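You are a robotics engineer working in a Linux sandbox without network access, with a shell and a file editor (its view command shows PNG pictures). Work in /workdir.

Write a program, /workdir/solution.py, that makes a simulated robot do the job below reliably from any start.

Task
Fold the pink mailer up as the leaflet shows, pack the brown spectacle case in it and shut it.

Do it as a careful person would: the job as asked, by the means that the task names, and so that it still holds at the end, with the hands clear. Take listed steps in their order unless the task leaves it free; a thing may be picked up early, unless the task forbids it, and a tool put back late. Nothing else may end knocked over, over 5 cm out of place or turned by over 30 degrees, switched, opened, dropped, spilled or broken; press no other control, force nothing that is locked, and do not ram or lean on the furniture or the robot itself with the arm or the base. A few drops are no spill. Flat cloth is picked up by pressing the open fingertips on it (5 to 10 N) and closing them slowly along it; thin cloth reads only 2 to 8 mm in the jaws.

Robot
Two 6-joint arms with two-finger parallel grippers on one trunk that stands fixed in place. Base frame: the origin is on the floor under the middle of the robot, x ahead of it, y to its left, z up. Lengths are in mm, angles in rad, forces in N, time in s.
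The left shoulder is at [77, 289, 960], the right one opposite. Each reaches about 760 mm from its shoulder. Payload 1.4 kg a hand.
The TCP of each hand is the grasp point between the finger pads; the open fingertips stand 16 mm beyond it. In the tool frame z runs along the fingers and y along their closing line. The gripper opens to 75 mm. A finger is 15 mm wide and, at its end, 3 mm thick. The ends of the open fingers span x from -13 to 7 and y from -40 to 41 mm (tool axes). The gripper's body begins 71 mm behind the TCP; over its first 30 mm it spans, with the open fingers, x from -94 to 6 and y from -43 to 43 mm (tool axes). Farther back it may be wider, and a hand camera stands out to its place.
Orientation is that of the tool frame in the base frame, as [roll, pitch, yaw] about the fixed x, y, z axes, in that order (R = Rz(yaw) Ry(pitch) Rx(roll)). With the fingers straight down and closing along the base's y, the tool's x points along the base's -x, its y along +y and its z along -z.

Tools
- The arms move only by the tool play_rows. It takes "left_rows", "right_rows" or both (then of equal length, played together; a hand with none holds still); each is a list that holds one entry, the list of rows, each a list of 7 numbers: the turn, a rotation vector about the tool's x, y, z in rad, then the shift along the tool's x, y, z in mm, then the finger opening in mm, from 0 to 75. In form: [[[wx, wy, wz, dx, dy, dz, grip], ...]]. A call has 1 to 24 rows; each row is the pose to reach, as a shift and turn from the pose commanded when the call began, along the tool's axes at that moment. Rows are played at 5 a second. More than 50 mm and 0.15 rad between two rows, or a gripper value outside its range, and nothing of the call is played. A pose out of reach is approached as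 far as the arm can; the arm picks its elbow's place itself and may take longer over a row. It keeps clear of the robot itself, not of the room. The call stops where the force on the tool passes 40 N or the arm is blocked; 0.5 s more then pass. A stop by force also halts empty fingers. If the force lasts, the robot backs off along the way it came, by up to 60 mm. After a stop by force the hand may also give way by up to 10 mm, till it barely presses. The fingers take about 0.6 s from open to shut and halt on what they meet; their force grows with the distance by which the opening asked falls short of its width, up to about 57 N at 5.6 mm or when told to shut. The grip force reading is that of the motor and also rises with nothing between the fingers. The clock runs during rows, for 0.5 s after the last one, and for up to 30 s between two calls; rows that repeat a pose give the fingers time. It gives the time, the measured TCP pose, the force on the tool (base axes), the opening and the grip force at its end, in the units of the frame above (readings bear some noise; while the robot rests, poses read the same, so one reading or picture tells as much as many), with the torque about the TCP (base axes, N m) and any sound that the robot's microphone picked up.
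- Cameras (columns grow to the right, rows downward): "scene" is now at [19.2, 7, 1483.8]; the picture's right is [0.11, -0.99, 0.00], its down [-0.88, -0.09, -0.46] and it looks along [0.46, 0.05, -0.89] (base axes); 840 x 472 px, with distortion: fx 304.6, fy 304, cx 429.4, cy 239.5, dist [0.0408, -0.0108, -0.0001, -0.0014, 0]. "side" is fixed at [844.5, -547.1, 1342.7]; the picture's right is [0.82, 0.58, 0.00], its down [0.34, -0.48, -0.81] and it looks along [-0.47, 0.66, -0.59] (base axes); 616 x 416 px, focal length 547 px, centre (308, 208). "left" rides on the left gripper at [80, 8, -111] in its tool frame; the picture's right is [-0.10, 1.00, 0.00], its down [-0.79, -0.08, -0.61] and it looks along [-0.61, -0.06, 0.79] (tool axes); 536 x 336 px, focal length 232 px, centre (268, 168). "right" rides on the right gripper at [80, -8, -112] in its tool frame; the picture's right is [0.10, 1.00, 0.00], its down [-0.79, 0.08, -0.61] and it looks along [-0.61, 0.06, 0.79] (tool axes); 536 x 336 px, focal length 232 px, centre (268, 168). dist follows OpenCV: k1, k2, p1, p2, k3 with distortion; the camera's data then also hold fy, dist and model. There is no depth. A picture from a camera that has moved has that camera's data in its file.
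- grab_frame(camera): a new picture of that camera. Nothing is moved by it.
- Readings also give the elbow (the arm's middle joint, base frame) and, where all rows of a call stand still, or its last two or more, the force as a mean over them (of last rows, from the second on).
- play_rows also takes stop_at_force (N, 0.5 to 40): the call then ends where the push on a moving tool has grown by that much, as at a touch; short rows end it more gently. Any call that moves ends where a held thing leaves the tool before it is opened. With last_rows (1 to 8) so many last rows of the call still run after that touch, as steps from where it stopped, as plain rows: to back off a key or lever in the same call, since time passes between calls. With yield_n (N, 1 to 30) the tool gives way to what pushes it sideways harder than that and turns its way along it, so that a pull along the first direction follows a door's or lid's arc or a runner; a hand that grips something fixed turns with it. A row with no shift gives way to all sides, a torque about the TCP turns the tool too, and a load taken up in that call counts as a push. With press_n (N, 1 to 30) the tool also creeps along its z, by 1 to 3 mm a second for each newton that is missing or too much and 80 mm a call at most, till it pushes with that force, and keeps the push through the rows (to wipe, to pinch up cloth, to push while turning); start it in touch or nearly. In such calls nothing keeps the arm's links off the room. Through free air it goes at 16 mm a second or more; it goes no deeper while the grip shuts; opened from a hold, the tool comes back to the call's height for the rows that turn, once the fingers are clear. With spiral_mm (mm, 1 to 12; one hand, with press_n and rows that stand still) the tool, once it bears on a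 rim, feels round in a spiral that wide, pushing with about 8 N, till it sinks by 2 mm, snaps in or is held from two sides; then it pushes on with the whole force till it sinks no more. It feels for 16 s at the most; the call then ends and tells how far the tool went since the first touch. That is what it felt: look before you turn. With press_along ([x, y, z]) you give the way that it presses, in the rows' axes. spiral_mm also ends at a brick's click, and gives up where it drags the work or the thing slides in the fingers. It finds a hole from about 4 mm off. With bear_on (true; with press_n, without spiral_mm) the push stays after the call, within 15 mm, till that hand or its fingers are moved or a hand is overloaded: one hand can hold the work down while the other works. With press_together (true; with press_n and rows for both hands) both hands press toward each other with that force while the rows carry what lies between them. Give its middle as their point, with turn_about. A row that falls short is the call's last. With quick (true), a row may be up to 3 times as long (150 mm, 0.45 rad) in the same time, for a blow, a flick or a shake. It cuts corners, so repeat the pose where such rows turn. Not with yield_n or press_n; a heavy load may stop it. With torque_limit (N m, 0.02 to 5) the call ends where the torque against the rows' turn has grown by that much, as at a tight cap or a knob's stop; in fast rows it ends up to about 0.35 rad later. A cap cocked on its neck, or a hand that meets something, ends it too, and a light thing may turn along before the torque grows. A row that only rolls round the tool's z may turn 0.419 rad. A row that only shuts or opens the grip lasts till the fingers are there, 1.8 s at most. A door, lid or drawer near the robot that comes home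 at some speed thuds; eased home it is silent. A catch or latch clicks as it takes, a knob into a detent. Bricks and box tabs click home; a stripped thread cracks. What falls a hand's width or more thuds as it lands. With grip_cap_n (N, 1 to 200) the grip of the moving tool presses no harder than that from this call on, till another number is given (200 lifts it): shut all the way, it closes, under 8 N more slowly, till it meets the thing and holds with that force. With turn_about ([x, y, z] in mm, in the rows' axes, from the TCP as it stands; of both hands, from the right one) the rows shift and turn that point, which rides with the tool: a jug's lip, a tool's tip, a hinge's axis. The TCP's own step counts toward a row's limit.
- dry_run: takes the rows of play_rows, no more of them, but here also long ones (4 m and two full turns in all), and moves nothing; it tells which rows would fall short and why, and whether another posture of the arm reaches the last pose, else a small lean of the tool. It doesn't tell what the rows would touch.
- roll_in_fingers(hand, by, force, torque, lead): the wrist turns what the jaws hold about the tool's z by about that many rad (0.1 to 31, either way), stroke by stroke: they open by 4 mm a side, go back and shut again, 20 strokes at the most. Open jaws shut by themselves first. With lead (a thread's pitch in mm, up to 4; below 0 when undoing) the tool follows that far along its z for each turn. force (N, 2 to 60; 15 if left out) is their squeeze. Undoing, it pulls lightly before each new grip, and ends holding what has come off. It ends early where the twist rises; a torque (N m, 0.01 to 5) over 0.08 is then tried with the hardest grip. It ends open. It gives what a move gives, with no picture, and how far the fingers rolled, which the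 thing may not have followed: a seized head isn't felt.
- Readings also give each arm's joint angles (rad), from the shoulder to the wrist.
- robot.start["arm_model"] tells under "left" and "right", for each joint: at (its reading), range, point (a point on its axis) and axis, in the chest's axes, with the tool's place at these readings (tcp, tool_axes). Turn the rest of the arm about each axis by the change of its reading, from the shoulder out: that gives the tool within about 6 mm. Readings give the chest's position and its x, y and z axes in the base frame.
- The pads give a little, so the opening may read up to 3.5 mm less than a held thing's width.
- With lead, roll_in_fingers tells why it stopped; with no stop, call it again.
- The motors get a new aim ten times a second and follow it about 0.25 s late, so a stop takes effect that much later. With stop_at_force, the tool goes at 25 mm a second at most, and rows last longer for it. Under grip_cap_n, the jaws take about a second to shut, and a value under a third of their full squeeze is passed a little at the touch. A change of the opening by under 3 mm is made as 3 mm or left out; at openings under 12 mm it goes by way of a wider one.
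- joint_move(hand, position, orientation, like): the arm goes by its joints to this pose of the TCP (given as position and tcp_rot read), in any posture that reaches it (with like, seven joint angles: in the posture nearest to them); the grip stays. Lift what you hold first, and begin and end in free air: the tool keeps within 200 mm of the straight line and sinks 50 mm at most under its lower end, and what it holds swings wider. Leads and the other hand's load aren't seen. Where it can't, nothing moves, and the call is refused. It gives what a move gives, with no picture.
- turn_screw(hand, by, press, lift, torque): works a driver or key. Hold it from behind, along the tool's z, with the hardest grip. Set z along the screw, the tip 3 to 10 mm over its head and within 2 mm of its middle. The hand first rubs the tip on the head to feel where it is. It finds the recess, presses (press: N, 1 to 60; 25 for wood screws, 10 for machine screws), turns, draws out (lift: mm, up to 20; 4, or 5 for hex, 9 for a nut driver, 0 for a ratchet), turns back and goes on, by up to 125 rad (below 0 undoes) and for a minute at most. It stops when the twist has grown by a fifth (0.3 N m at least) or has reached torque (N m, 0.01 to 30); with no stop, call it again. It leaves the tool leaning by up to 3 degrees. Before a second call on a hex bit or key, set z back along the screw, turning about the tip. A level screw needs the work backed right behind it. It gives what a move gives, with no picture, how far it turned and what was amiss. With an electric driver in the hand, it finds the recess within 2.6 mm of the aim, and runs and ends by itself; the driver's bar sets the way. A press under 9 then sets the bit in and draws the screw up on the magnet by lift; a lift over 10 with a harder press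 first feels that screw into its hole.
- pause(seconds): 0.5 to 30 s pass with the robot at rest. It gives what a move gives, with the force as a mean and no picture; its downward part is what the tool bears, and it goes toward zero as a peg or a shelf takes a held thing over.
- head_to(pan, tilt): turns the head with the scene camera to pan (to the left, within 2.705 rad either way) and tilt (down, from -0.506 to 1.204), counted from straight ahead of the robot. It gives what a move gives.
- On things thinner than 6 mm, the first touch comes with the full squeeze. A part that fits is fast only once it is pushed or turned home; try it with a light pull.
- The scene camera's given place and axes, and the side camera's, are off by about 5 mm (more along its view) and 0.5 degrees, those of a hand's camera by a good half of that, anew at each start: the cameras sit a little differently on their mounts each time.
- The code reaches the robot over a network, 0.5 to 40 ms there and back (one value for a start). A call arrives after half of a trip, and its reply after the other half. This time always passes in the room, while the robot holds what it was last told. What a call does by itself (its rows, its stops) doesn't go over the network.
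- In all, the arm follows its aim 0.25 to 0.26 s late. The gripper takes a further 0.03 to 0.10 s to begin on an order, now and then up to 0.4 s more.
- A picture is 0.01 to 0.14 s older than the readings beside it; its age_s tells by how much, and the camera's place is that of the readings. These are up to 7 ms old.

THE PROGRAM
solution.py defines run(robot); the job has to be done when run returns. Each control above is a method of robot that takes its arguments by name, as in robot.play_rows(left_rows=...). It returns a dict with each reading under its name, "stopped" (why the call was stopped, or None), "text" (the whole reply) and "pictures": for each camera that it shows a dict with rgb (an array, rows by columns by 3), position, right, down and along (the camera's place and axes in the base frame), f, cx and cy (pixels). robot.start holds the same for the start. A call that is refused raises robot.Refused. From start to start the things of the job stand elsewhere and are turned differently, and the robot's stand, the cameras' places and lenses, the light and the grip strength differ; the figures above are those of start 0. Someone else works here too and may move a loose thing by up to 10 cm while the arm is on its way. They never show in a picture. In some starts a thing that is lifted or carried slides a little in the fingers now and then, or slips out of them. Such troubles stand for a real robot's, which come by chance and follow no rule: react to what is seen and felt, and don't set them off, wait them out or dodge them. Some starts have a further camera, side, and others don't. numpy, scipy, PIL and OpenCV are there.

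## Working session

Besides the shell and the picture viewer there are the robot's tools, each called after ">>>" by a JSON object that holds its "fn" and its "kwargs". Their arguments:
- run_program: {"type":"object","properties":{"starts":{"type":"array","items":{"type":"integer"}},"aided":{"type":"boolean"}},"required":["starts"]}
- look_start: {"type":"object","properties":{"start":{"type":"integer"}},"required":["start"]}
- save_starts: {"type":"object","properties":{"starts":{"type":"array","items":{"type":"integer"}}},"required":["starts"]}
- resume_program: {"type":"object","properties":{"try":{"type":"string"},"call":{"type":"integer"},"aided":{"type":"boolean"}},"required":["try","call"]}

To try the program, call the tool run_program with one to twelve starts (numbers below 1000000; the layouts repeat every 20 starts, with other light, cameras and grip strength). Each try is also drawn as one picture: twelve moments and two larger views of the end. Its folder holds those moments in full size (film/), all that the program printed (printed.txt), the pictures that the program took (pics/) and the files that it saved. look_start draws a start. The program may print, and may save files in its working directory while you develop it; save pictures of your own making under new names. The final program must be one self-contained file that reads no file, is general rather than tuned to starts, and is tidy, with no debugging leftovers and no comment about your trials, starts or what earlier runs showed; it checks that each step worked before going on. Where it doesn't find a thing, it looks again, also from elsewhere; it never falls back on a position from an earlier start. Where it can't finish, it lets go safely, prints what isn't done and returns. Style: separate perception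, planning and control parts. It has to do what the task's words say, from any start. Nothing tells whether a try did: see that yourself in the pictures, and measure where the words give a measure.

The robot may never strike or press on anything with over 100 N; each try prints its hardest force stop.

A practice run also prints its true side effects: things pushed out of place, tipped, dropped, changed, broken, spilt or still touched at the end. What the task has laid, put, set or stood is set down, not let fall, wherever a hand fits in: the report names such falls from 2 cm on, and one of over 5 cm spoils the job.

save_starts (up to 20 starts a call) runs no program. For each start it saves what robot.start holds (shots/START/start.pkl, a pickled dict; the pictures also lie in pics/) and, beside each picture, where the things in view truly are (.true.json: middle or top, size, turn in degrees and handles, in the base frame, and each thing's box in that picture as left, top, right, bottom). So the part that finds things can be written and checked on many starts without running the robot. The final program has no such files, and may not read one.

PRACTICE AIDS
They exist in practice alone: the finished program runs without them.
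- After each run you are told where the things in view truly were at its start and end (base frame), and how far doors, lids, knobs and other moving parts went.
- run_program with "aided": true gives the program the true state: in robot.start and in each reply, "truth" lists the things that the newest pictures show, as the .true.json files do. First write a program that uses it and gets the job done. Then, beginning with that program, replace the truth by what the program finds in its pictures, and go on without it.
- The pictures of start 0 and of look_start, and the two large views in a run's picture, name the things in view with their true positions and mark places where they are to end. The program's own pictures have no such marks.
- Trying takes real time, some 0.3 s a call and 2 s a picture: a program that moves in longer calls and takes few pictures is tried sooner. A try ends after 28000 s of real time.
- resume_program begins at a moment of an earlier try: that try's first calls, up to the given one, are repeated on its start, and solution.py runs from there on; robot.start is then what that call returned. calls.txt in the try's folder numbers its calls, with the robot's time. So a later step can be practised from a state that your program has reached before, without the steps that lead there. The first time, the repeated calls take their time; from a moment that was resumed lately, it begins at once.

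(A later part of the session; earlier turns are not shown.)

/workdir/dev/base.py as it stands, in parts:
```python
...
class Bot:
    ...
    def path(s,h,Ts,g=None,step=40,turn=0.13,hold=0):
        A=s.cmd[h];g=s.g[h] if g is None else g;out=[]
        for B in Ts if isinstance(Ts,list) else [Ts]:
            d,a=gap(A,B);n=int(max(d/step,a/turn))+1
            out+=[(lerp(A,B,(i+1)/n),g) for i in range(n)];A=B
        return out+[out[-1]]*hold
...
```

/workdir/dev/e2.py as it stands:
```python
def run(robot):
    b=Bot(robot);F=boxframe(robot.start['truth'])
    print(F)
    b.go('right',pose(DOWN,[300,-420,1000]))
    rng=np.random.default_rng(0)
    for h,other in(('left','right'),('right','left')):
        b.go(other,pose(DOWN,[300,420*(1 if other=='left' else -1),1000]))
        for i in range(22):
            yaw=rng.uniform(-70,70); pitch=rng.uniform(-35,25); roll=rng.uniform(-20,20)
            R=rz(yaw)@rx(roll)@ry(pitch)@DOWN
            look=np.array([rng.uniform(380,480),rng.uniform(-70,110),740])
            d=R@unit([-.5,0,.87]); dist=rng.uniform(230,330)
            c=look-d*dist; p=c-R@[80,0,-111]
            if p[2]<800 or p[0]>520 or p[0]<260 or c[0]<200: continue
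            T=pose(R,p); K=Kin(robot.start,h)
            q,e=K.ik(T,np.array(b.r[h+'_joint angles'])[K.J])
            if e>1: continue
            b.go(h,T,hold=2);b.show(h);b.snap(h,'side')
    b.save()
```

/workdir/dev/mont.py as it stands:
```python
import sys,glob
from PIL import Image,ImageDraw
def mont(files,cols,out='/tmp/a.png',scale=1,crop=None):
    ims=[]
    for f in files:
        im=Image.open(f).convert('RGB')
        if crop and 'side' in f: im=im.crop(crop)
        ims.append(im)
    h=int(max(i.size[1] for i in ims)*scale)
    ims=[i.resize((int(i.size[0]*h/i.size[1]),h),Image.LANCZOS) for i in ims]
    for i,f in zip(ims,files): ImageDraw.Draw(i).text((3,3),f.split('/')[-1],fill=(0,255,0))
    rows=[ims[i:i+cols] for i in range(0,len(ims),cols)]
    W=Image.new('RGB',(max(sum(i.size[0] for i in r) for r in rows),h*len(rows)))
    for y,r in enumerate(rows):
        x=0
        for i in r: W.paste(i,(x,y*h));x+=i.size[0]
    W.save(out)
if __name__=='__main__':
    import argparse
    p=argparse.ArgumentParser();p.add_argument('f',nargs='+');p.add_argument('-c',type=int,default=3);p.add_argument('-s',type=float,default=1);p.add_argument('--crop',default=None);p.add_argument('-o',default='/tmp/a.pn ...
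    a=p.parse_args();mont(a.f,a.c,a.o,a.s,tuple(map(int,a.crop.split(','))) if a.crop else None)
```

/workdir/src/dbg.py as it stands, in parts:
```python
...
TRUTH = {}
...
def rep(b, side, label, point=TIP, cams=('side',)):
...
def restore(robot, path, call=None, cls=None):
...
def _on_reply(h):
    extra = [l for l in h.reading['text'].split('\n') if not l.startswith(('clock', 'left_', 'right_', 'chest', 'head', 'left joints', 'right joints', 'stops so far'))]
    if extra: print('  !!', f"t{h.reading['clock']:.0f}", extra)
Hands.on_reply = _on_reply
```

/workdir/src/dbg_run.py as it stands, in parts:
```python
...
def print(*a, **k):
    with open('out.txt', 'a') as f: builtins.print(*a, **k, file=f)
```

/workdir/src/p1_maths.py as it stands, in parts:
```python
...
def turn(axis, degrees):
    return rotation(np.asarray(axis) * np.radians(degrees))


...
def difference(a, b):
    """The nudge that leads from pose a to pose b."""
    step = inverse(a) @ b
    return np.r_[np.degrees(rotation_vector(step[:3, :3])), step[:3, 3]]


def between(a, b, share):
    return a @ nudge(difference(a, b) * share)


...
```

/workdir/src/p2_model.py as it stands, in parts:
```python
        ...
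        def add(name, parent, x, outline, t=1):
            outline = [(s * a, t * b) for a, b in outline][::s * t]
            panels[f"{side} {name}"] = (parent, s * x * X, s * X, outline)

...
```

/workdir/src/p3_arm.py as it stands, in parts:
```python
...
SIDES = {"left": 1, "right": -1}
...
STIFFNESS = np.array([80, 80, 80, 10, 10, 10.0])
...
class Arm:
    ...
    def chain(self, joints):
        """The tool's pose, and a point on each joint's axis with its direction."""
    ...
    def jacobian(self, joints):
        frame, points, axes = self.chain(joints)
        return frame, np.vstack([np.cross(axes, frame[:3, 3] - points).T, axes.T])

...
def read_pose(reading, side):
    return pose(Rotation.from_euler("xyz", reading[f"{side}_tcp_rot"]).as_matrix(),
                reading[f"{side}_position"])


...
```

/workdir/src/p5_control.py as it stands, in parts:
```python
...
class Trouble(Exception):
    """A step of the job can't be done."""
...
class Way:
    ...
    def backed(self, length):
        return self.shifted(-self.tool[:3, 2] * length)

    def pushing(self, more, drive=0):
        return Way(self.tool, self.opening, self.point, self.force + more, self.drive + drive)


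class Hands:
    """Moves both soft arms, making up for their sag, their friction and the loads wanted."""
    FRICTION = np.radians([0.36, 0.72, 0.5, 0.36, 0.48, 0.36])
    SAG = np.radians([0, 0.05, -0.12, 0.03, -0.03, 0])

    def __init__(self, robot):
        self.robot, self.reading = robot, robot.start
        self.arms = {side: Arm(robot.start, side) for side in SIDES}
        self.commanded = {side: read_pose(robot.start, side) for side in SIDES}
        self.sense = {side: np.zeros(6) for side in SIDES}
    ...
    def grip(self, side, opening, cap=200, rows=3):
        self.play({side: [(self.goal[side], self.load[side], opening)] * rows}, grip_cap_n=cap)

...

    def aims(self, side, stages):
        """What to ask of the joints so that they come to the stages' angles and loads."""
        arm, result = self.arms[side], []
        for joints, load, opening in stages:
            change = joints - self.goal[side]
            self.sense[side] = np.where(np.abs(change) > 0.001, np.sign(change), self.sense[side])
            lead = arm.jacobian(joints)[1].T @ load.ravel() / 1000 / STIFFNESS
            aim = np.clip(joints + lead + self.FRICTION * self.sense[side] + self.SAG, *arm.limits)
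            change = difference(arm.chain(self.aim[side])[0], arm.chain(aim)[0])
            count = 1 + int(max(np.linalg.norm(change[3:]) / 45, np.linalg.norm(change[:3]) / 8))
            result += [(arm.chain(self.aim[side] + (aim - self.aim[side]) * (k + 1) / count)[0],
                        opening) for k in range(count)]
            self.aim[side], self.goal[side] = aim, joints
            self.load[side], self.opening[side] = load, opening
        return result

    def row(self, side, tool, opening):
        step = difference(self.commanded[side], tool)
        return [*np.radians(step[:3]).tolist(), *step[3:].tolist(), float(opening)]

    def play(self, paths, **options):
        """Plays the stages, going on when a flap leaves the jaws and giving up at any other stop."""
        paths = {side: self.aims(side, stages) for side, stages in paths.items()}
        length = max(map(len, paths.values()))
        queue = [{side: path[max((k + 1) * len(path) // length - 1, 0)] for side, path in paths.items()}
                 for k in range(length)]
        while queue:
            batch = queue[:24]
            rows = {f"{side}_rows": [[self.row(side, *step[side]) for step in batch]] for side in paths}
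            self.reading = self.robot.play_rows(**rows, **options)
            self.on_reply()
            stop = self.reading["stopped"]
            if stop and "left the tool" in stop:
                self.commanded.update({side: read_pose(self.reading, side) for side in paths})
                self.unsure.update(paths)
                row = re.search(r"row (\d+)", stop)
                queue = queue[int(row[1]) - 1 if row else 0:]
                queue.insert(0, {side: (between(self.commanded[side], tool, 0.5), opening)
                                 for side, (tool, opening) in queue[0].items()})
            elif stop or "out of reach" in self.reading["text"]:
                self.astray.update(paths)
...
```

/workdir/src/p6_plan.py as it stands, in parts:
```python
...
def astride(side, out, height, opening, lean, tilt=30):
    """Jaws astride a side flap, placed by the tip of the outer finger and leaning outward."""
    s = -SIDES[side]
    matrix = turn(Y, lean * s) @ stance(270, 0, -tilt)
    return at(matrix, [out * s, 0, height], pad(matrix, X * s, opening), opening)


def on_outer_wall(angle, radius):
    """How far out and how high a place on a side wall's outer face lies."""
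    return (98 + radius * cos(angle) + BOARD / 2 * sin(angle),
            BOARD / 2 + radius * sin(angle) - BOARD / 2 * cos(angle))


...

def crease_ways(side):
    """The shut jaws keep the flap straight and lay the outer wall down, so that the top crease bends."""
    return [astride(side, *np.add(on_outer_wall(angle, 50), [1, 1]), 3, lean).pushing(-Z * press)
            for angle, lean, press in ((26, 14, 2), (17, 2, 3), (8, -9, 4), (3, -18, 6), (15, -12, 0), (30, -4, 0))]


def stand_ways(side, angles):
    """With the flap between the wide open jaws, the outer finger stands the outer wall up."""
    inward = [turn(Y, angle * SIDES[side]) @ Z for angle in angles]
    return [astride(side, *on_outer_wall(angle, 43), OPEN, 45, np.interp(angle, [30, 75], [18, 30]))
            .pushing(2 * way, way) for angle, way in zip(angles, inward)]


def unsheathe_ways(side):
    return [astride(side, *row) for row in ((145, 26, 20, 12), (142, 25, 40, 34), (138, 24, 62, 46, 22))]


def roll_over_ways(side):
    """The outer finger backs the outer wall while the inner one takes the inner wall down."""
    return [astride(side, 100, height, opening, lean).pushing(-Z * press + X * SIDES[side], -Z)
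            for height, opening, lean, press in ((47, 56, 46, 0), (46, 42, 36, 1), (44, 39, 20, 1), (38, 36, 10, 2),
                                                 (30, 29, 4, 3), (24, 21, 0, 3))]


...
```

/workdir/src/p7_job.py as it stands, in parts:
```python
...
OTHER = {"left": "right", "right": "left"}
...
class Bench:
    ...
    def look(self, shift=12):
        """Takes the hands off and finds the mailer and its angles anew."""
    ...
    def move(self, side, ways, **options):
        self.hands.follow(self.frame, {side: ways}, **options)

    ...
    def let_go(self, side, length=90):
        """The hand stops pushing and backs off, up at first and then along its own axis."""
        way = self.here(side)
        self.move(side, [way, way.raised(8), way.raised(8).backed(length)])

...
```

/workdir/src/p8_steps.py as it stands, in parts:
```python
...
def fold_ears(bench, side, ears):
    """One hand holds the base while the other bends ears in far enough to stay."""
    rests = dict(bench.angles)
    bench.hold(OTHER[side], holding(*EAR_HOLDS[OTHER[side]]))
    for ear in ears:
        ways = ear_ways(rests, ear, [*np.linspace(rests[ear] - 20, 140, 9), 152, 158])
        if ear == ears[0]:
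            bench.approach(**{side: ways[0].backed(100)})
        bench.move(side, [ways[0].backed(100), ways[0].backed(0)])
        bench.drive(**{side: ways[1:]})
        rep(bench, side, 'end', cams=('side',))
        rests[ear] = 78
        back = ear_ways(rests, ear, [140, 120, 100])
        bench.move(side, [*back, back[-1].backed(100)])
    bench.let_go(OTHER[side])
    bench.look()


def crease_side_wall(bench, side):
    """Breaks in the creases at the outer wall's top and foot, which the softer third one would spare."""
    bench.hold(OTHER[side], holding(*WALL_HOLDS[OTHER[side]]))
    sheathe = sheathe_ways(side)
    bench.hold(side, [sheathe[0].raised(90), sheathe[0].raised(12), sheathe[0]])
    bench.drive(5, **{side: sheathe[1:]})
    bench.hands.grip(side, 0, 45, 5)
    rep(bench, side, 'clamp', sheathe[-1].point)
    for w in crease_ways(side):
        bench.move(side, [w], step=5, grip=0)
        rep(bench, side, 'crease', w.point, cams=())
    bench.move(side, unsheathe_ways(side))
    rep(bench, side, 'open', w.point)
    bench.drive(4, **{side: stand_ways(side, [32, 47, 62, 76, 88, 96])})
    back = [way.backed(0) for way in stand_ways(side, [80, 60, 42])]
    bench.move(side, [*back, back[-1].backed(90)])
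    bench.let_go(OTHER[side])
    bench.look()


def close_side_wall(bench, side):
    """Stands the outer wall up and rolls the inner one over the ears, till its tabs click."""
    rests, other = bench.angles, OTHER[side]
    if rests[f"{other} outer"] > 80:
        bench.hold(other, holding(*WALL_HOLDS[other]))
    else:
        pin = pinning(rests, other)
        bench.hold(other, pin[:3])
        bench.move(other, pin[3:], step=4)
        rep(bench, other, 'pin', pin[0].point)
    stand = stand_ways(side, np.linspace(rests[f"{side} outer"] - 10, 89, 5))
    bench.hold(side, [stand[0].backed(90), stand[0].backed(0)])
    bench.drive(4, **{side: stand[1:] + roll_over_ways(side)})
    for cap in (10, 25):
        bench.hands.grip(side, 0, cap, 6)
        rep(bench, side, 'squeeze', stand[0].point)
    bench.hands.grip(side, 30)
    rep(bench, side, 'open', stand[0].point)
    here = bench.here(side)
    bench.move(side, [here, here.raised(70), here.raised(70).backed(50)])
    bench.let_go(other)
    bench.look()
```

```bash
cd /workdir; python3 dev/mont.py runs/044_start0/pics/430_side.png runs/044_start0/pics/446_side.png runs/044_start0/pics/455_side.png runs/044_start0/pics/469_side.png -c 2 -s 1.6 --crop 130,30,560,400
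```

```text
(no output)
```

View /tmp/a.png

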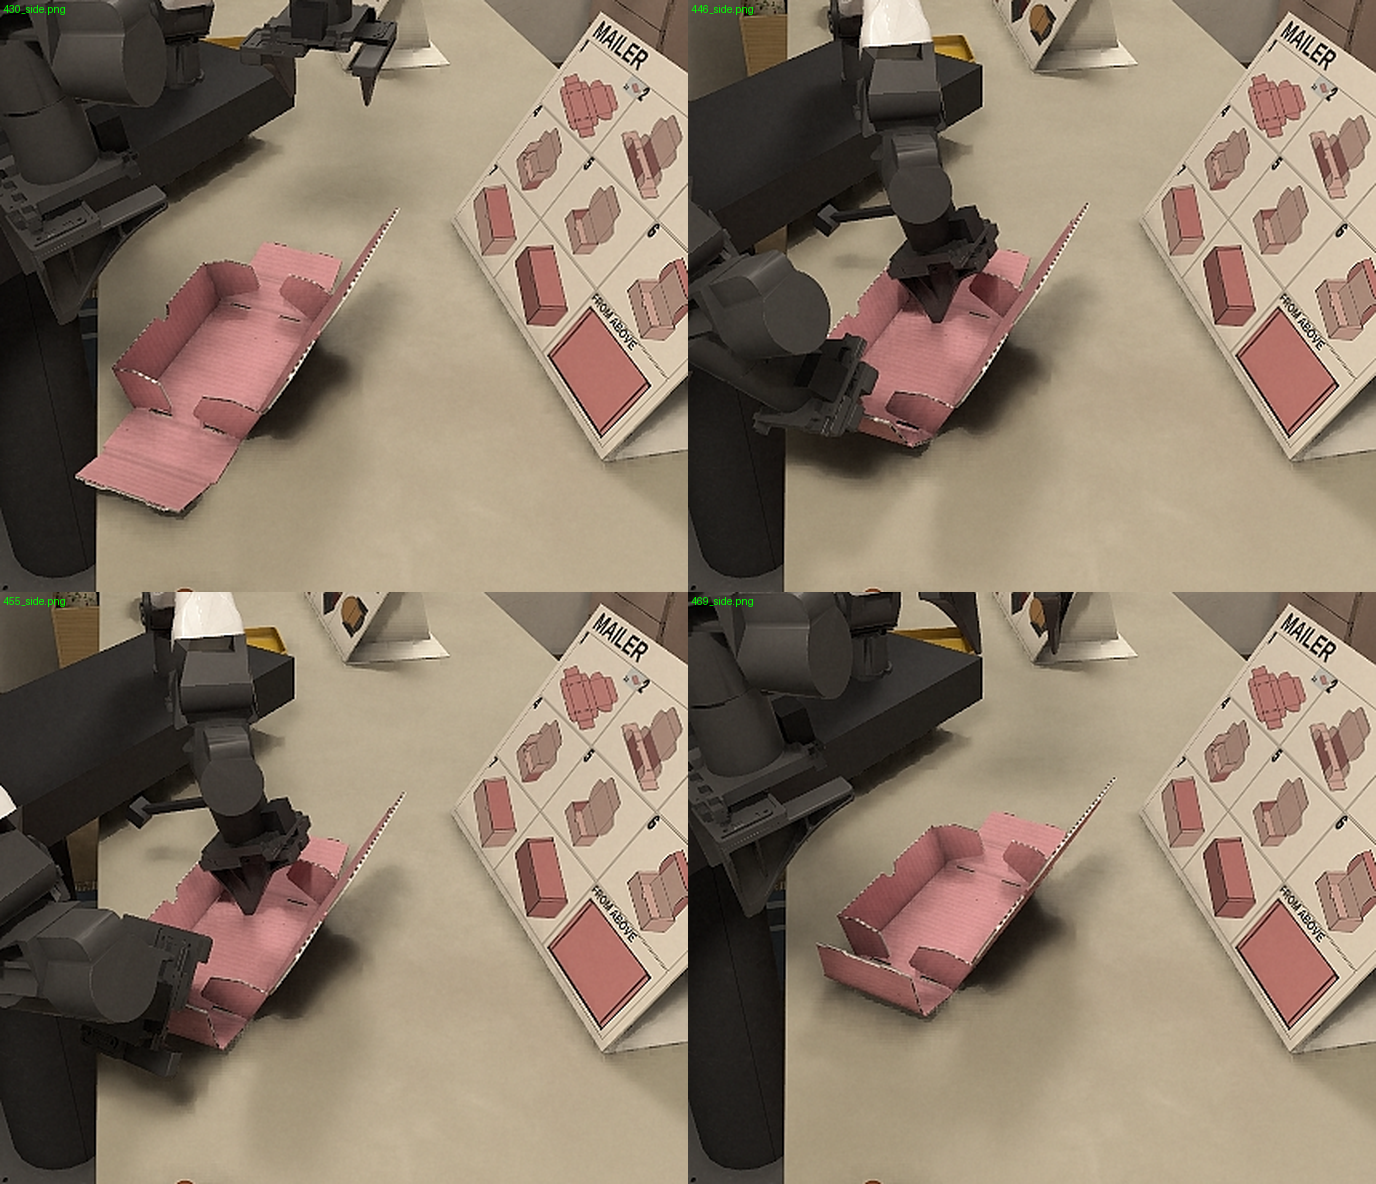

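```bash
cd /workdir/src; python3 - <<'E'
import re
s=open('p5_control.py').read()
old=s[s.index("    def aims(self, side, stages):"):]
new='''    def aims(self, side, stages):
        """What to ask of the joints so that they come to the stages' angles and loads."""
        arm, result = self.arms[side], []
        for joints, load, opening in stages:
            change = joints - self.goal[side]
            self.sense[side] = np.where(np.abs(change) > 0.001, np.sign(change), self.sense[side])
            lead = arm.jacobian(joints)[1].T @ load.ravel() / 1000 / STIFFNESS
            aim = np.clip(joints + lead + self.FRICTION * self.sense[side] + self.SAG, *arm.limits)
            count = rows_between(arm.chain(self.aim[side])[0], arm.chain(aim)[0])
            result += [(arm.chain(self.aim[side] + (aim - self.aim[side]) * (k + 1) / count)[0],
                        opening) for k in range(count)]
            self.aim[side], self.goal[side] = aim, joints
            self.load[side], self.opening[side] = load, opening
        return result

    def row(self, side, tool, opening):
        step = difference(self.commanded[side], tool)
        return [*np.radians(step[:3]).tolist(), *step[3:].tolist(), float(opening)]

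    def play(self, paths, **options):
        """Plays the stages, going on when a flap leaves the jaws and giving up at any other stop."""
        queue = in_step({side: self.aims(side, stages) for side, stages in paths.items()})
        while queue:
            batch = [step for step in queue[:24] if step.keys() == queue[0].keys()]
            rows = {f"{side}_rows": [[self.row(side, *step[side]) for step in batch]] for side in batch[0]}
            self.reading = self.robot.play_rows(**rows, **options)
            self.on_reply()
            stop = self.reading["stopped"]
            if stop and "left the tool" in stop:
                row = re.search(r"row (\\d+)", stop)
                queue = queue[int(row[1]) - 1 if row else 0:]
                queue = self.taking_up(queue[0]) + queue[1:]
            elif stop or "out of reach" in self.reading["text"]:
                self.astray.update(SIDES)
                raise Trouble(stop or "a hand fell short of its place")
            else:
                self.commanded.update({side: tool for side, (tool, _) in batch[-1].items()})
                queue = queue[len(batch):]

    def taking_up(self, step):
        """The steps by which both hands regain their aims, which a stop has set to their readings."""
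        paths = {}
        for side in SIDES:
            now, held = read_pose(self.reading, side), self.arms[side].chain(self.aim[side])[0]
            tool, opening = step.get(side, (held, self.opening[side]))
            count = rows_between(now, tool)
            paths[side] = [(between(now, tool, (k + 1) / count), opening) for k in range(count)]
            self.commanded[side] = now
        self.unsure.update(SIDES)
        return in_step(paths)

    def on_reply(self): pass
'''
s=s.replace(old,new)
s=s.replace('''class Hands:
''','''def rows_between(a, b):
    change = difference(a, b)
    return 1 + int(max(np.linalg.norm(change[3:]) / 45, np.linalg.norm(change[:3]) / 8))


def in_step(paths):
    """Both hands' lists as one list of pairs, the shorter one drawn out."""
    length = max(map(len, paths.values()))
    return [{side: path[max((k + 1) * len(path) // length - 1, 0)] for side, path in paths.items()}
            for k in range(length)]


class Hands:
''')
open('p5_control.py','w').write(s)

s=open('p6_plan.py').read()
old=s[s.index("def crease_ways(side):"):s.index("def stand_ways")]
new='''def crease_ways(side):
    """The shut jaws keep the flap straight while they lay the outer wall down and take it up again."""
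    ways = []
    for angle, lean, push in ((26, 14, -2), (17, 2, -3), (8, -9, -4), (3, -18, -6), (15, -14, 0),
                              (35, -12, 1), (55, -14, 2), (76, -20, 2), (58, -10, 0), (38, 4, 0)):
        way = astride(side, *np.add(on_outer_wall(angle, 50), [1, 1]), 3, lean)
        ways.append(way.pushing(turn(Y, angle * SIDES[side]) @ Z * push))
    return ways


'''
s=s.replace(old,new)
old=s[s.index("def unsheathe_ways(side):"):s.index("def roll_over_ways")]
s=s.replace(old,'')
open('p6_plan.py','w').write(s)

s=open('p8_steps.py').read()
old=s[s.index("    bench.move(side, unsheathe_ways(side))"):s.index("    bench.let_go(OTHER[side])\n    bench.look()\n\n\ndef close_side")]
new='''    bench.hands.grip(side, 30)
    rep(bench, side, 'open', w.point)
    here = bench.here(side)
    bench.move(side, [here.backed(0), here.backed(90)])
'''
s=s.replace(old,new)
open('p8_steps.py','w').write(s)

s=open('dbg.py').read()
s=s.replace('''    if extra: print('  !!', f"t{h.reading['clock']:.0f}", extra)''','''    if extra: print('  !!', f"t{h.reading['clock']:.0f}", extra)
    if TRUTH.get('both'): print('     ', *[(s[0], np.round(h.reading[s + '_position']), np.round(h.reading[s + '_contact_force'])) for s in SIDES])''')
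open('dbg.py','w').write(s)
E
cat > x_b.py <<'E'
def run(robot):
    b = restore(robot, '/workdir/runs/035_start0/s12.pkl')
    try:
        TRUTH['verbose'] = 1; TRUTH['both'] = 1
        crease_side_wall(b, 'right')
        TRUTH['both'] = 0
        close_side_wall(b, 'right')
    except Trouble as e: print('TROUBLE', e)
E
./mk x_b.py; cat /tmp/e2.py
```

```text
exec(open('/workdir/src/dry.py').read())
R={'front':70,'back':78,'lid':0,'left inner':17,'right inner':19,**{f'{s} {p} ear':82 for s in SIDES for p in ('front','back')}}
L={f'right {p}':90 for p in ('outer','top','inner')}
dry(crease_side_wall,R,'right')
dry(close_side_wall,{**R,'back':88,'right outer':50,'right top':55},'right')
dry(crease_side_wall,{**R,**L,'back':88,'front':88},'left')
dry(close_side_wall,{**R,**L,'back':88,'front':88,'left outer':50,'left top':55},'left')
```

```bash
cd /workdir/src; python3 /tmp/e2.py
```

```text
== crease_side_wall ('right',) (410,-20,-74)
  crease_side_wall:148 n41 rlim=3@1 llim=4@13 l:LFE=7@41
  crease_side_wall:150 n27 rlim=10@18
  crease_side_wall:151 n18 r:RI=-4@7
  crease_side_wall:155 n31 r:RI=4@8 r:RFE=-4@8 arms=-16@23
  crease_side_wall:157 n3 r:RFE=6@1
  crease_side_wall:160 n9 r:RFE=6@1
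  crease_side_wall:161 n14 l:LFE=7@1
  crease_side_wall:162 n17 llim=1@17 rlim=2@17
== crease_side_wall ('right',) (428,90,-68)
TROUBLE the right hand can't reach its place ('crease_side_wall', 148)
  crease_side_wall:148 n43 rlim=10@13 llim=6@14 l:LFE=7@43
== close_side_wall ('right',) (410,-20,-74)
  close_side_wall:172 n42 rlim=3@1 llim=5@13 l:LFE=-2@42 l:LBE=3@42 l:LW=4@25
  close_side_wall:173 n8 l:LFE=-4@3 l:LBE=-1@8
  close_side_wall:176 n18 r:RO=7@18
  close_side_wall:177 n21 r:lid=5@19 r:tuck=6@16 r:RO=-4@3 r:RT=-4@5 r:RI=-11@21 r:RFE=-4@21 r:RBE=-4@21 r:RW=5@18
  close_side_wall:179 n12 r:lid=6@1 r:RI=-13@1 r:RFE=-3@1 r:RBE=4@1 r:RW=5@1
  close_side_wall:181 n3 r:lid=6@1 r:RO=2@1 r:RT=6@1 r:RI=-10@1 r:RFE=3@1 r:RBE=3@1 r:RW=5@1
  close_side_wall:184 n12 r:lid=6@1 r:tuck=7@5 r:RO=2@1 r:RT=6@1 r:RI=-10@1 r:RFE=3@1 r:RBE=3@1 r:RW=5@1
  close_side_wall:185 n14 l:LFE=-4@1 l:LBE=-1@1
  close_side_wall:186 n21 llim=1@21 l:LW=8@5 rlim=2@21
== close_side_wall ('right',) (428,90,-68)
  close_side_wall:172 n40 rlim=10@13 llim=7@14 l:LFE=-2@40 l:LBE=3@40
  close_side_wall:173 n8 l:LFE=-4@3 l:LBE=-1@8
  close_side_wall:176 n21 r:RO=7@21
  close_side_wall:177 n21 r:lid=5@19 r:tuck=6@16 r:RO=-4@3 r:RT=-4@5 r:RI=-11@21 r:RFE=-4@21 r:RBE=-4@21 r:RW=5@18
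  close_side_wall:179 n12 r:lid=6@1 r:RI=-13@1 r:RFE=-3@1 r:RBE=4@1 r:RW=5@1
  close_side_wall:181 n3 r:lid=6@1 r:RO=2@1 r:RT=6@1 r:RI=-10@1 r:RFE=3@1 r:RBE=3@1 r:RW=5@1
  close_side_wall:184 n12 r:lid=6@1 r:tuck=7@5 r:RO=2@1 r:RT=6@1 r:RI=-10@1 r:RFE=3@1 r:RBE=3@1 r:RW=5@1
  close_side_wall:185 n14 l:LFE=-4@1 l:LBE=-1@1
  close_side_wall:186 n19 llim=4@19
== crease_side_wall ('left',) (410,-20,-74)
  crease_side_wall:148 n40 llim=2@1 rlim=7@14 r:lid=4@40 r:RO=8@40 r:RT=8@40 r:RI=8@40 r:RW=6@38
  crease_side_wall:151 n19 lbeam=16@19 l:LI=-5@6
  crease_side_wall:152 n5 lbeam=16@1
  crease_side_wall:155 n31 lbeam=17@1 l:front=7@8 l:lid=5@6 l:tuck=7@19 l:LI=4@8 l:LFE=-2@8 l:LW=4@7 arms=-9@23
  crease_side_wall:157 n3 l:LW=6@1
  crease_side_wall:160 n9 l:LW=6@1
  crease_side_wall:161 n14 r:lid=4@1 r:RO=8@1 r:RT=8@1 r:RI=8@1 r:RW=6@1
  crease_side_wall:162 n18 llim=1@18 rlim=2@18
== crease_side_wall ('left',) (428,90,-68)
  crease_side_wall:148 n33 llim=4@1 r:lid=4@33 r:RO=8@33 r:RT=8@33 r:RI=8@33 r:RW=6@31
  crease_side_wall:150 n16 lbeam=19@16
  crease_side_wall:151 n18 lbeam=19@18 l:LI=-5@5
  crease_side_wall:152 n5 lbeam=19@1
  crease_side_wall:155 n31 l:front=7@8 l:lid=5@9 l:tuck=7@19 l:LI=4@8 l:LFE=-2@8 l:LW=4@7 arms=-13@23
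  crease_side_wall:157 n3 l:LW=6@1
  crease_side_wall:160 n9 l:LW=6@1
  crease_side_wall:161 n14 r:lid=4@1 r:RO=8@1 r:RT=8@1 r:RI=8@1 r:RW=6@1
  crease_side_wall:162 n20 llim=4@20
== close_side_wall ('left',) (410,-20,-74)
  close_side_wall:169 n40 llim=2@1 rlim=7@14 r:lid=4@40 r:RO=8@40 r:RT=8@40 r:RI=8@40 r:RW=6@38
  close_side_wall:176 n22 l:LO=7@22
  close_side_wall:177 n21 l:lid=5@19 l:tuck=6@16 l:LO=-4@3 l:LT=-4@5 l:LI=-11@20 l:LFE=-4@21 l:LBE=-4@21 l:LW=5@18
  close_side_wall:179 n12 l:lid=6@1 l:LI=-12@1 l:LFE=-2@1 l:LBE=4@1 l:LW=5@1
  close_side_wall:181 n3 l:lid=6@1 l:LO=2@1 l:LT=6@1 l:LI=-11@1 l:LFE=3@1 l:LBE=3@1 l:LW=5@1
  close_side_wall:184 n12 l:lid=6@1 l:tuck=7@5 l:LO=2@1 l:LT=6@1 l:LI=-11@1 l:LFE=3@1 l:LBE=3@1 l:LW=5@1
  close_side_wall:185 n14 r:lid=4@1 r:RO=8@1 r:RT=8@1 r:RI=8@1 r:RW=6@1 arms=17@14
  close_side_wall:186 n15 llim=1@15 rlim=2@15 arms=17@3
== close_side_wall ('left',) (428,90,-68)
  close_side_wall:169 n33 llim=4@1 r:lid=4@33 r:RO=8@33 r:RT=8@33 r:RI=8@33 r:RW=6@31
  close_side_wall:176 n22 l:LO=7@22
  close_side_wall:177 n21 l:lid=5@19 l:tuck=6@16 l:LO=-4@3 l:LT=-4@5 l:LI=-11@20 l:LFE=-4@21 l:LBE=-4@21 l:LW=5@18 arms=17@21
  close_side_wall:179 n12 l:lid=6@1 l:LI=-12@1 l:LFE=-2@1 l:LBE=4@1 l:LW=5@1 arms=17@1
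  close_side_wall:181 n3 l:lid=6@1 l:LO=2@1 l:LT=6@1 l:LI=-11@1 l:LFE=3@1 l:LBE=3@1 l:LW=5@1 arms=17@1
  close_side_wall:184 n12 l:lid=6@1 l:tuck=7@5 l:LO=2@1 l:LT=6@1 l:LI=-11@1 l:LFE=3@1 l:LBE=3@1 l:LW=5@1 arms=17@1
  close_side_wall:185 n14 r:lid=4@1 r:RO=8@1 r:RT=8@1 r:RI=8@1 r:RW=6@1 arms=16@14
  close_side_wall:186 n16 llim=4@16 arms=17@5
```

>>> {"fn": "resume_program", "kwargs": {"try": "035_start0", "call": 374, "aided": true}}

```text
start 0: the program ran to its end; ended at 699 s after 67 calls; force stops 0; side effects: none; picture: runs/045_start0/film.png
truly, at the start (base frame, mm): pink mailer middle [401.0, 27.0, 741.0], turned -80.0 degrees; brown spectacle case middle [606.0, -123.0, 756.0], turned -175.0 degrees; pink mailer inside top [405.0, 28.0, 743.0], turned -80.0 degrees; pink mailer left front ear middle [301.0, 131.0, 741.0], turned to -0.0 degrees (shut 90.0, open 0.0); pink mailer left outer wall middle [380.0, 149.0, 741.0], turned to -0.0 degrees (shut 90.0, open 0.0); pink mailer front wall middle [321.0, 13.0, 741.0], turned to 0.0 degrees (shut 90.0, open 0.0); pink mailer left wall top middle [375.0, 178.0, 741.0], turned to 0.0 degrees (shut 90.0, open 0.0); pink mailer left inner wall middle [370.0, 206.0, 741.0], turned to 0.0 degrees (shut 90.0, open 0.0); pink mailer right front ear middle [342.0, -105.0, 741.0], turned to -0.0 degrees (shut 90.0, open 0.0); pink mailer left back ear middle [460.0, 159.0, 741.0], turned to 0.0 degrees (shut 90.0, open 0.0); pink mailer right wall top middle [428.0, -123.0, 741.0], turned to 0.0 degrees (shut 90.0, open 0.0); pink mailer right outer wall middle [423.0, -95.0, 741.0], turned to -0.0 degrees (shut 90.0, open 0.0); pink mailer back wall middle [482.0, 41.0, 741.0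], turned to -0.0 degrees (shut 90.0, open 0.0); pink mailer right inner wall middle [433.0, -151.0, 741.0], turned to 0.0 degrees (shut 90.0, open 0.0); pink mailer left lid wing middle [544.0, 159.0, 741.0], turned to 0.0 degrees (shut 90.0, open 0.0); pink mailer right back ear middle [501.0, -77.0, 741.0], turned to 0.0 degrees (shut 90.0, open 0.0)
truly, at the end (base frame, mm): pink mailer middle [386.0, -19.0, 741.0], turned -82.0 degrees; brown spectacle case middle [620.0, -301.0, 756.0], turned 173.0 degrees; pink mailer inside top [390.0, -19.0, 743.0], turned -82.0 degrees; pink mailer left lid wing middle [456.0, 97.0, 845.0], turned to -0.4 degrees (shut 90.0, open 0.0); pink mailer right inner wall middle [406.0, -164.0, 803.0], turned to 5.9 degrees (shut 90.0, open 0.0); pink mailer right lid wing middle [485.0, -112.0, 845.0], turned to 0.0 degrees (shut 90.0, open 0.0); pink mailer right wall top middle [405.0, -158.0, 776.0], turned to 34.0 degrees (shut 90.0, open 0.0); pink mailer tuck flap middle [491.0, -5.0, 917.0], turned to -0.0 degrees (shut 90.0, open 0.0); pink mailer right front ear middle [362.0, -123.0, 771.0], turned to 79.1 degrees (shut 90.0, open 0.0); pink mailer right outer wall middle [403.0, -137.0, 757.0], turned to 37.5 degrees (shut 90.0, open 0.0); pink mailer right back ear middle [439.0, -112.0, 771.0], turned to 80.5 degrees (shut 90.0, open 0.0); pink mailer left back ear middle [413.0, 91.0, 771.0], turned to 63.6 degrees (shut 90.0, open 0.0); pink mailer lid middle [470.0, -7.0, 844.0], turned to -0.7 degrees (shut 90.0, open 0.0); pink mailer left inner wall middle [362.0, 156.0, 765.0], turned to 17.0 degrees (shut 90.0, open 0.0); pink mailer left wall top middle [365.0, 131.0, 752.0], turned to 0.7 degrees (shut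 90.0, open 0.0); pink mailer left front ear middle [331.0, 80.0, 770.0], turned to 62.4 degrees (shut 90.0, open 0.0)
truly, parts that move: pink mailer left front ear turns from 90 (shut) to 0 (open) degrees: -0 at the start, -0 to 80.3 on the way, 62.4 at the end; pink mailer left outer wall turns from 90 (shut) to 0 (open) degrees: -0 at the start, -0 to 30 on the way, 13.9 at the end; pink mailer front wall turns from 90 (shut) to 0 (open) degrees: 0 at the start, 0 to 92.4 on the way, 77.1 at the end; pink mailer left wall top turns from 90 (shut) to 0 (open) degrees: 0 at the start, -0.5 to 0.7 on the way, 0.7 at the end; pink mailer left inner wall turns from 90 (shut) to 0 (open) degrees: 0 at the start, 0 to 17 on the way, 17 at the end; pink mailer right front ear turns from 90 (shut) to 0 (open) degrees: -0 at the start, -0 to 89.2 on the way, 79.1 at the end; pink mailer left back ear turns from 90 (shut) to 0 (open) degrees: 0 at the start, 0 to 81.7 on the way, 63.6 at the end; pink mailer right wall top turns from 90 (shut) to 0 (open) degrees: 0 at the start, -0.3 to 87.7 on the way, 34 at the end
```

```bash
/workdir/last | cut -c1-230
```

```text
/workdir/runs/045_start0
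      ('l', array([405., 152., 984.]), array([-0.,  1., -1.])) ('r', array([ 253., -376.,  987.]), array([ 2., -1.,  0.]))
      ('l', array([340.,  25., 842.]), array([ 1., -1., -0.])) ('r', array([ 253., -376.,  987.]), array([1., 0., 0.]))
      ('l', array([372.,  34., 759.]), array([-0.,  0., 19.])) ('r', array([ 253., -376.,  987.]), array([ 1., -0.,  0.]))
      ('l', array([372.,  34., 759.]), array([-1., -0., 20.])) ('r', array([ 455., -233.,  863.]), array([-0.,  0.,  1.]))
      ('l', array([372.,  34., 759.]), array([-0.,  0., 20.])) ('r', array([ 454., -232.,  771.]), array([1., 0., 0.]))
      ('l', array([372.,  34., 759.]), array([-2., -0., 20.])) ('r', array([ 448., -208.,  770.]), array([ 3., -2., -1.]))
  r [193.  -2.   4.] err [-3. -2. -3.] F1-1 box [ 0. -0.  1.] RI=21 front=68
      ('l', array([372.,  35., 759.]), array([-1.,  1., 21.])) ('r', array([ 445., -192.,  776.]), array([ 1., -2., -1.]))
  r [176.   0.  13.] err [4. 0. 7.] F4+1 box [ 0. -0.  1.] RI=32 RT=4 RO=4
      ('l', array([372.,  34., 759.]), array([-0., -0., 22.])) ('r', array([ 437., -177.,  767.]), array([ 4., -2., -2.]))
  r [158.  -3.   7.] err [-4. -3. -4.] F2-1 box [ 0. -0.  1.] RT=5 RO=10
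      ('l', array([372.,  35., 759.]), array([-1.,  0., 20.])) ('r', array([ 435., -173.,  771.]), array([ 2., -3., -1.]))
  r [154.  -2.  14.] err [ 1. -2. -5.] F4-1 box [ 0. -0.  1.] RO=18
      ('l', array([372.,  35., 759.]), array([-1.,  0., 20.])) ('r', array([ 434., -170.,  775.]), array([ 2., -4., -1.]))
  r [150.  -1.  22.] err [ 6. -1. -3.] F4-1 box [ 0. -0.  1.] RI=30 RO=26
      ('l', array([372.,  35., 759.]), array([-1.,  0., 20.])) ('r', array([ 433., -166.,  777.]), array([ 3., -4., -1.]))
  r [146.  -0.  25.] err [ 7. -0. -2.] F4-1 box [ 0. -0.  1.] RI=27 RT=5 RO=33
      ('l', array([372.,  35., 759.]), array([-1.,  0., 20.])) ('r', array([ 434., -168.,  774.]), array([-1., -1.,  1.]))
  r [143.  -0.  25.] err [ 4. -0. -2.] F2-1 box [ 0. -0.  1.] RI=24 RT=4 RO=35
  !! t627 ['stopped in row 1 (right hand): the held thing left the tool; the commanded pose is now the measured one']
      ('l', array([376.,  34., 762.]), array([2., 1., 1.])) ('r', array([ 435., -171.,  774.]), array([-0.,  0.,  1.]))
      ('l', array([373.,  35., 758.]), array([-1.,  1., 21.])) ('r', array([ 435., -168.,  775.]), array([-1., -2.,  1.]))
  r [139.   1.  27.] err [-0.  1.  0.] F2-1 box [ 0. -2.  2.] LO=1 RI=16 RT=10 RO=37 lid=1
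      ('l', array([373.,  35., 758.]), array([-1.,  1., 21.])) ('r', array([ 435., -168.,  775.]), array([-1., -3.,  2.]))
clamp   r t630 tip [139.   1.  28.] err [-0.  1.  1.] rot 1 f [ 3. -1.  3.] w2/42N box [ 0. -2.  2.] LI=17 LFE=80 RI=4 RFE=83 LBE=82 RT=21 RO=38 front=68 RBE=80 back=64
      ('l', array([373.,  35., 758.]), array([-2.,  1., 21.])) ('r', array([ 434., -170.,  775.]), array([ 1.,  0., -0.]))
crease  r t632 tip [143.   1.  25.] err [-1.  1.  2.] rot 1 f [ 0.  1. -0.] w2/42N box [ 0. -2.  2.] LI=17 LFE=80 RI=5 RFE=83 LBE=82 RT=38 RO=33 front=68 RBE=80 back=64
      ('l', array([373.,  35., 758.]), array([-1.,  0., 21.])) ('r', array([ 434., -173.,  769.]), array([-0., -2.,  3.]))
crease  r t632 tip [147.   0.  17.] err [-0.  0.  1.] rot 1 f [ 2. -1.  3.] w2/42N box [ 0. -2.  2.] LI=17 LFE=80 RI=6 RFE=83 LBE=82 RT=60 RO=22 front=68 RBE=80 back=64
      ('l', array([373.,  35., 758.]), array([-1., -0., 21.])) ('r', array([ 434., -173.,  764.]), array([-1., -2.,  6.]))
crease  r t633 tip [149.   0.  11.] err [-0.  0.  3.] rot 1 f [ 2. -1.  6.] w3/42N box [ 0. -2.  2.] LI=17 LFE=80 RI=10 RFE=83 LBE=82 RT=77 RO=12 front=68 RBE=80 back=64
      ('l', array([373.,  35., 758.]), array([-2.,  0., 21.])) ('r', array([ 434., -171.,  762.]), array([-3., -4.,  9.]))
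crease  r t634 tip [149.   0.   7.] err [-0.  0.  3.] rot 1 f [ 3. -4.  9.] w3/44N box [ 0. -2.  2.] LI=17 LFE=80 RI=14 RFE=83 LBE=82 RT=88 RO=7 front=68 RBE=80 back=64
      ('l', array([373.,  35., 758.]), array([-1.,  1., 21.])) ('r', array([ 434., -171.,  771.]), array([ 0., -1.,  1.]))
crease  r t636 tip [147.   1.  16.] err [-1.  1.  2.] rot 0 f [1. 0. 1.] w2/41N box [ 0. -2.  2.] LI=17 LFE=80 RI=7 RFE=83 LBE=82 RT=78 RO=19 front=68 RBE=80 back=64
      ('l', array([373.,  35., 758.]), array([-1., -0., 21.])) ('r', array([ 433., -164.,  786.]), array([ 1.,  0., -2.]))
crease  r t637 tip [139.   1.  31.] err [-2.  1.  1.] rot 1 f [ 0.  1. -2.] w2/42N box [ 0. -2.  2.] LI=17 LFE=80 RI=5 RFE=83 LBE=82 RT=60 RO=37 front=68 RBE=80 back=64
      ('l', array([373.,  35., 758.]), array([-1.,  0., 21.])) ('r', array([ 430., -151.,  798.]), array([ 2., -2., -2.]))
crease  r t638 tip [127.   1.  43.] err [-2.  1.  0.] rot 1 f [ 2.  2. -2.] w2/41N box [ 0. -2.  2.] LI=17 LFE=80 RI=4 RFE=83 LBE=82 RT=43 RO=56 front=68 RBE=80 back=64
  !! t640 ['the right forearm leant on something, up to 7 N']
      ('l', array([373.,  35., 758.]), array([-0., -0., 26.])) ('r', array([ 428., -138.,  806.]), array([-2., -5., -4.]))
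crease  r t640 tip [114.   2.  50.] err [ 1.  2. -1.] rot 2 f [ 4. -4. -3.] w2/41N box [ 0. -2.  2.] LI=17 LFE=80 RI=3 RFE=83 LBE=82 RT=34 RO=71 front=68 RBE=80 back=64
  !! t641 ['the right forearm leant on something, up to 8 N']
      ('l', array([373.,  35., 758.]), array([-2.,  0., 21.])) ('r', array([ 430., -153.,  798.]), array([ 3.,  2., -3.]))
crease  r t641 tip [126.   1.  43.] err [-0.  1. -1.] rot 1 f [-1.  3. -3.] w2/41N box [ 0. -1.  2.] LI=17 LFE=80 RI=3 RFE=83 LBE=82 RT=40 RO=57 front=68 RBE=80 back=64
      ('l', array([373.,  34., 758.]), array([-3.,  1., 22.])) ('r', array([ 432., -166.,  784.]), array([-1.,  0., -0.]))
crease  r t642 tip [138.   1.  33.] err [-1.  1.  1.] rot 1 f [-1. -1. -0.] w2/41N box [ 0. -1.  2.] LI=17 LFE=80 RI=3 RFE=83 LBE=82 RT=42 RO=41 front=68 RBE=80 back=64
      ('l', array([373.,  34., 758.]), array([-2.,  0., 22.])) ('r', array([ 432., -166.,  784.]), array([1., 0., 1.]))
open    r t644 tip [138.   0.  33.] err [-1.  0.  1.] rot 1 f [-0.  1.  1.] w30/0N box [ 0. -1.  2.] LI=17 LFE=80 RI=12 RFE=83 LBE=82 RT=42 RO=33 front=68 RBE=80 back=64
      ('l', array([373.,  34., 758.]), array([-1.,  1., 22.])) ('r', array([ 388., -182.,  864.]), array([1., 2., 1.]))
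      ('l', array([338.,  28., 848.]), array([ 1., -1., -2.])) ('r', array([ 388., -182.,  864.]), array([ 1.,  1., -0.]))
      ('l', array([404., 152., 984.]), array([-4.,  2., -2.])) ('r', array([ 388., -223.,  950.]), array([-2.,  0., -1.]))
LOOK13 call 411 t655 at 415,-14,-76 moved [-0. -1.  2.] vs [-0.  0. -0.] 0.88 LI=17 LFE=80 RI=12 RFE=83 LBE=82 RT=42 RO=33 front=67 RBE=80 back=64
pin     l t666 tip [-117.   -5.   32.] err [-21.  -5. -10.] rot 6 f [-9.  1. 27.] w20/0N box [ 0. -0.  0.] LI=17 LFE=64 LO=2 RI=12 RFE=83 LBE=63 RT=42 RO=33 front=90 RBE=80 back=89
  r [128.   2.  32.] err [-4.  2.  4.] F2-1 box [ 0. -1.  1.] LFE=65 LO=6 RFE=84 LBE=57 RO=28 front=79 lid=0
  r [121.  -0.  37.] err [-2. -0.  1.] F2-2 box [ 0. -1.  1.] LO=7 LBE=58 RO=34 front=78 back=86
  r [117.   1.  40.] err [ 5.  1. -2.] F2-1 box [ 0. -1.  1.] RFE=85 RO=40
  r [106.   0.  42.] err [ 6.  0. -2.] F2+1 box [ 0. -1.  1.] LO=10 LBE=59 RO=44 front=89 RBE=82 back=79 lid=12
  r [98. -4. 43.] err [-2. -4. -4.] F1+0 box [ 0. -3.  0.] LO=13 RI=16 RFE=83 RT=44 RO=34 front=87 RBE=81 back=74
  r [100.  -6.  42.] err [-0. -6. -4.] F1-1 box [ 0. -4. -1.] LO=12 RI=14 LBE=58 RO=39 back=73
  r [101.  -8.  40.] err [ 1. -8. -4.] F1-1 box [ 0. -3. -2.] LO=9 RI=17 RFE=86 LBE=56 RT=37 RO=58 front=89 lid=11
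  r [100. -10.  34.] err [ -0. -10.  -4.] F2-2 box [-1. -2. -3.] LO=5 RI=6 RFE=89 LBE=52 RT=34 RO=76 front=91 RBE=86 back=74 lid=8
  r [ 98. -11.  28.] err [ -2. -11.  -2.] F3-2 box [ -2. -26.  -3.] LFE=55 LO=1 RI=-4 LBE=55 RT=27 RO=78 front=92 back=77 lid=-1
  r [ 95. -10.  28.] err [ -5. -10.   4.] F3-2 box [ -2. -26.  -3.] RT=36 RO=76
squeeze r t684 tip [122.  -8.  22.] err [-5. -8. -2.] rot 3 f [ 2. -3.  3.] w35/13N box [ -1. -26.  -2.] LI=17 LFE=55 RI=7 RFE=89 LBE=55 RT=45 RO=66 front=92 RBE=82 back=77
squeeze r t686 tip [122.  -8.  22.] err [-5. -8. -2.] rot 3 f [ 1. -1.  3.] w35/22N box [ -1. -26.  -2.] LI=17 LFE=54 RI=7 RFE=89 LBE=55 RT=45 RO=66 front=92 RBE=82 back=77
open    r t688 tip [123.  -8.  22.] err [-4. -8. -2.] rot 3 f [ 1. -2.  4.] w35/45N box [ -1. -26.  -2.] LI=17 LFE=54 RI=7 RFE=89 LBE=55 RT=46 RO=66 front=92 RBE=82 back=77
LOOK14 call 441 t699 at 397,-8,-80 moved [ -5. -10. -16.] vs [-0.  1. -1.] 0.87 LI=17 LFE=62 LO=11 RI=6 RFE=79 LBE=64 RT=34 RO=38 front=76 RBE=80 back=75
```

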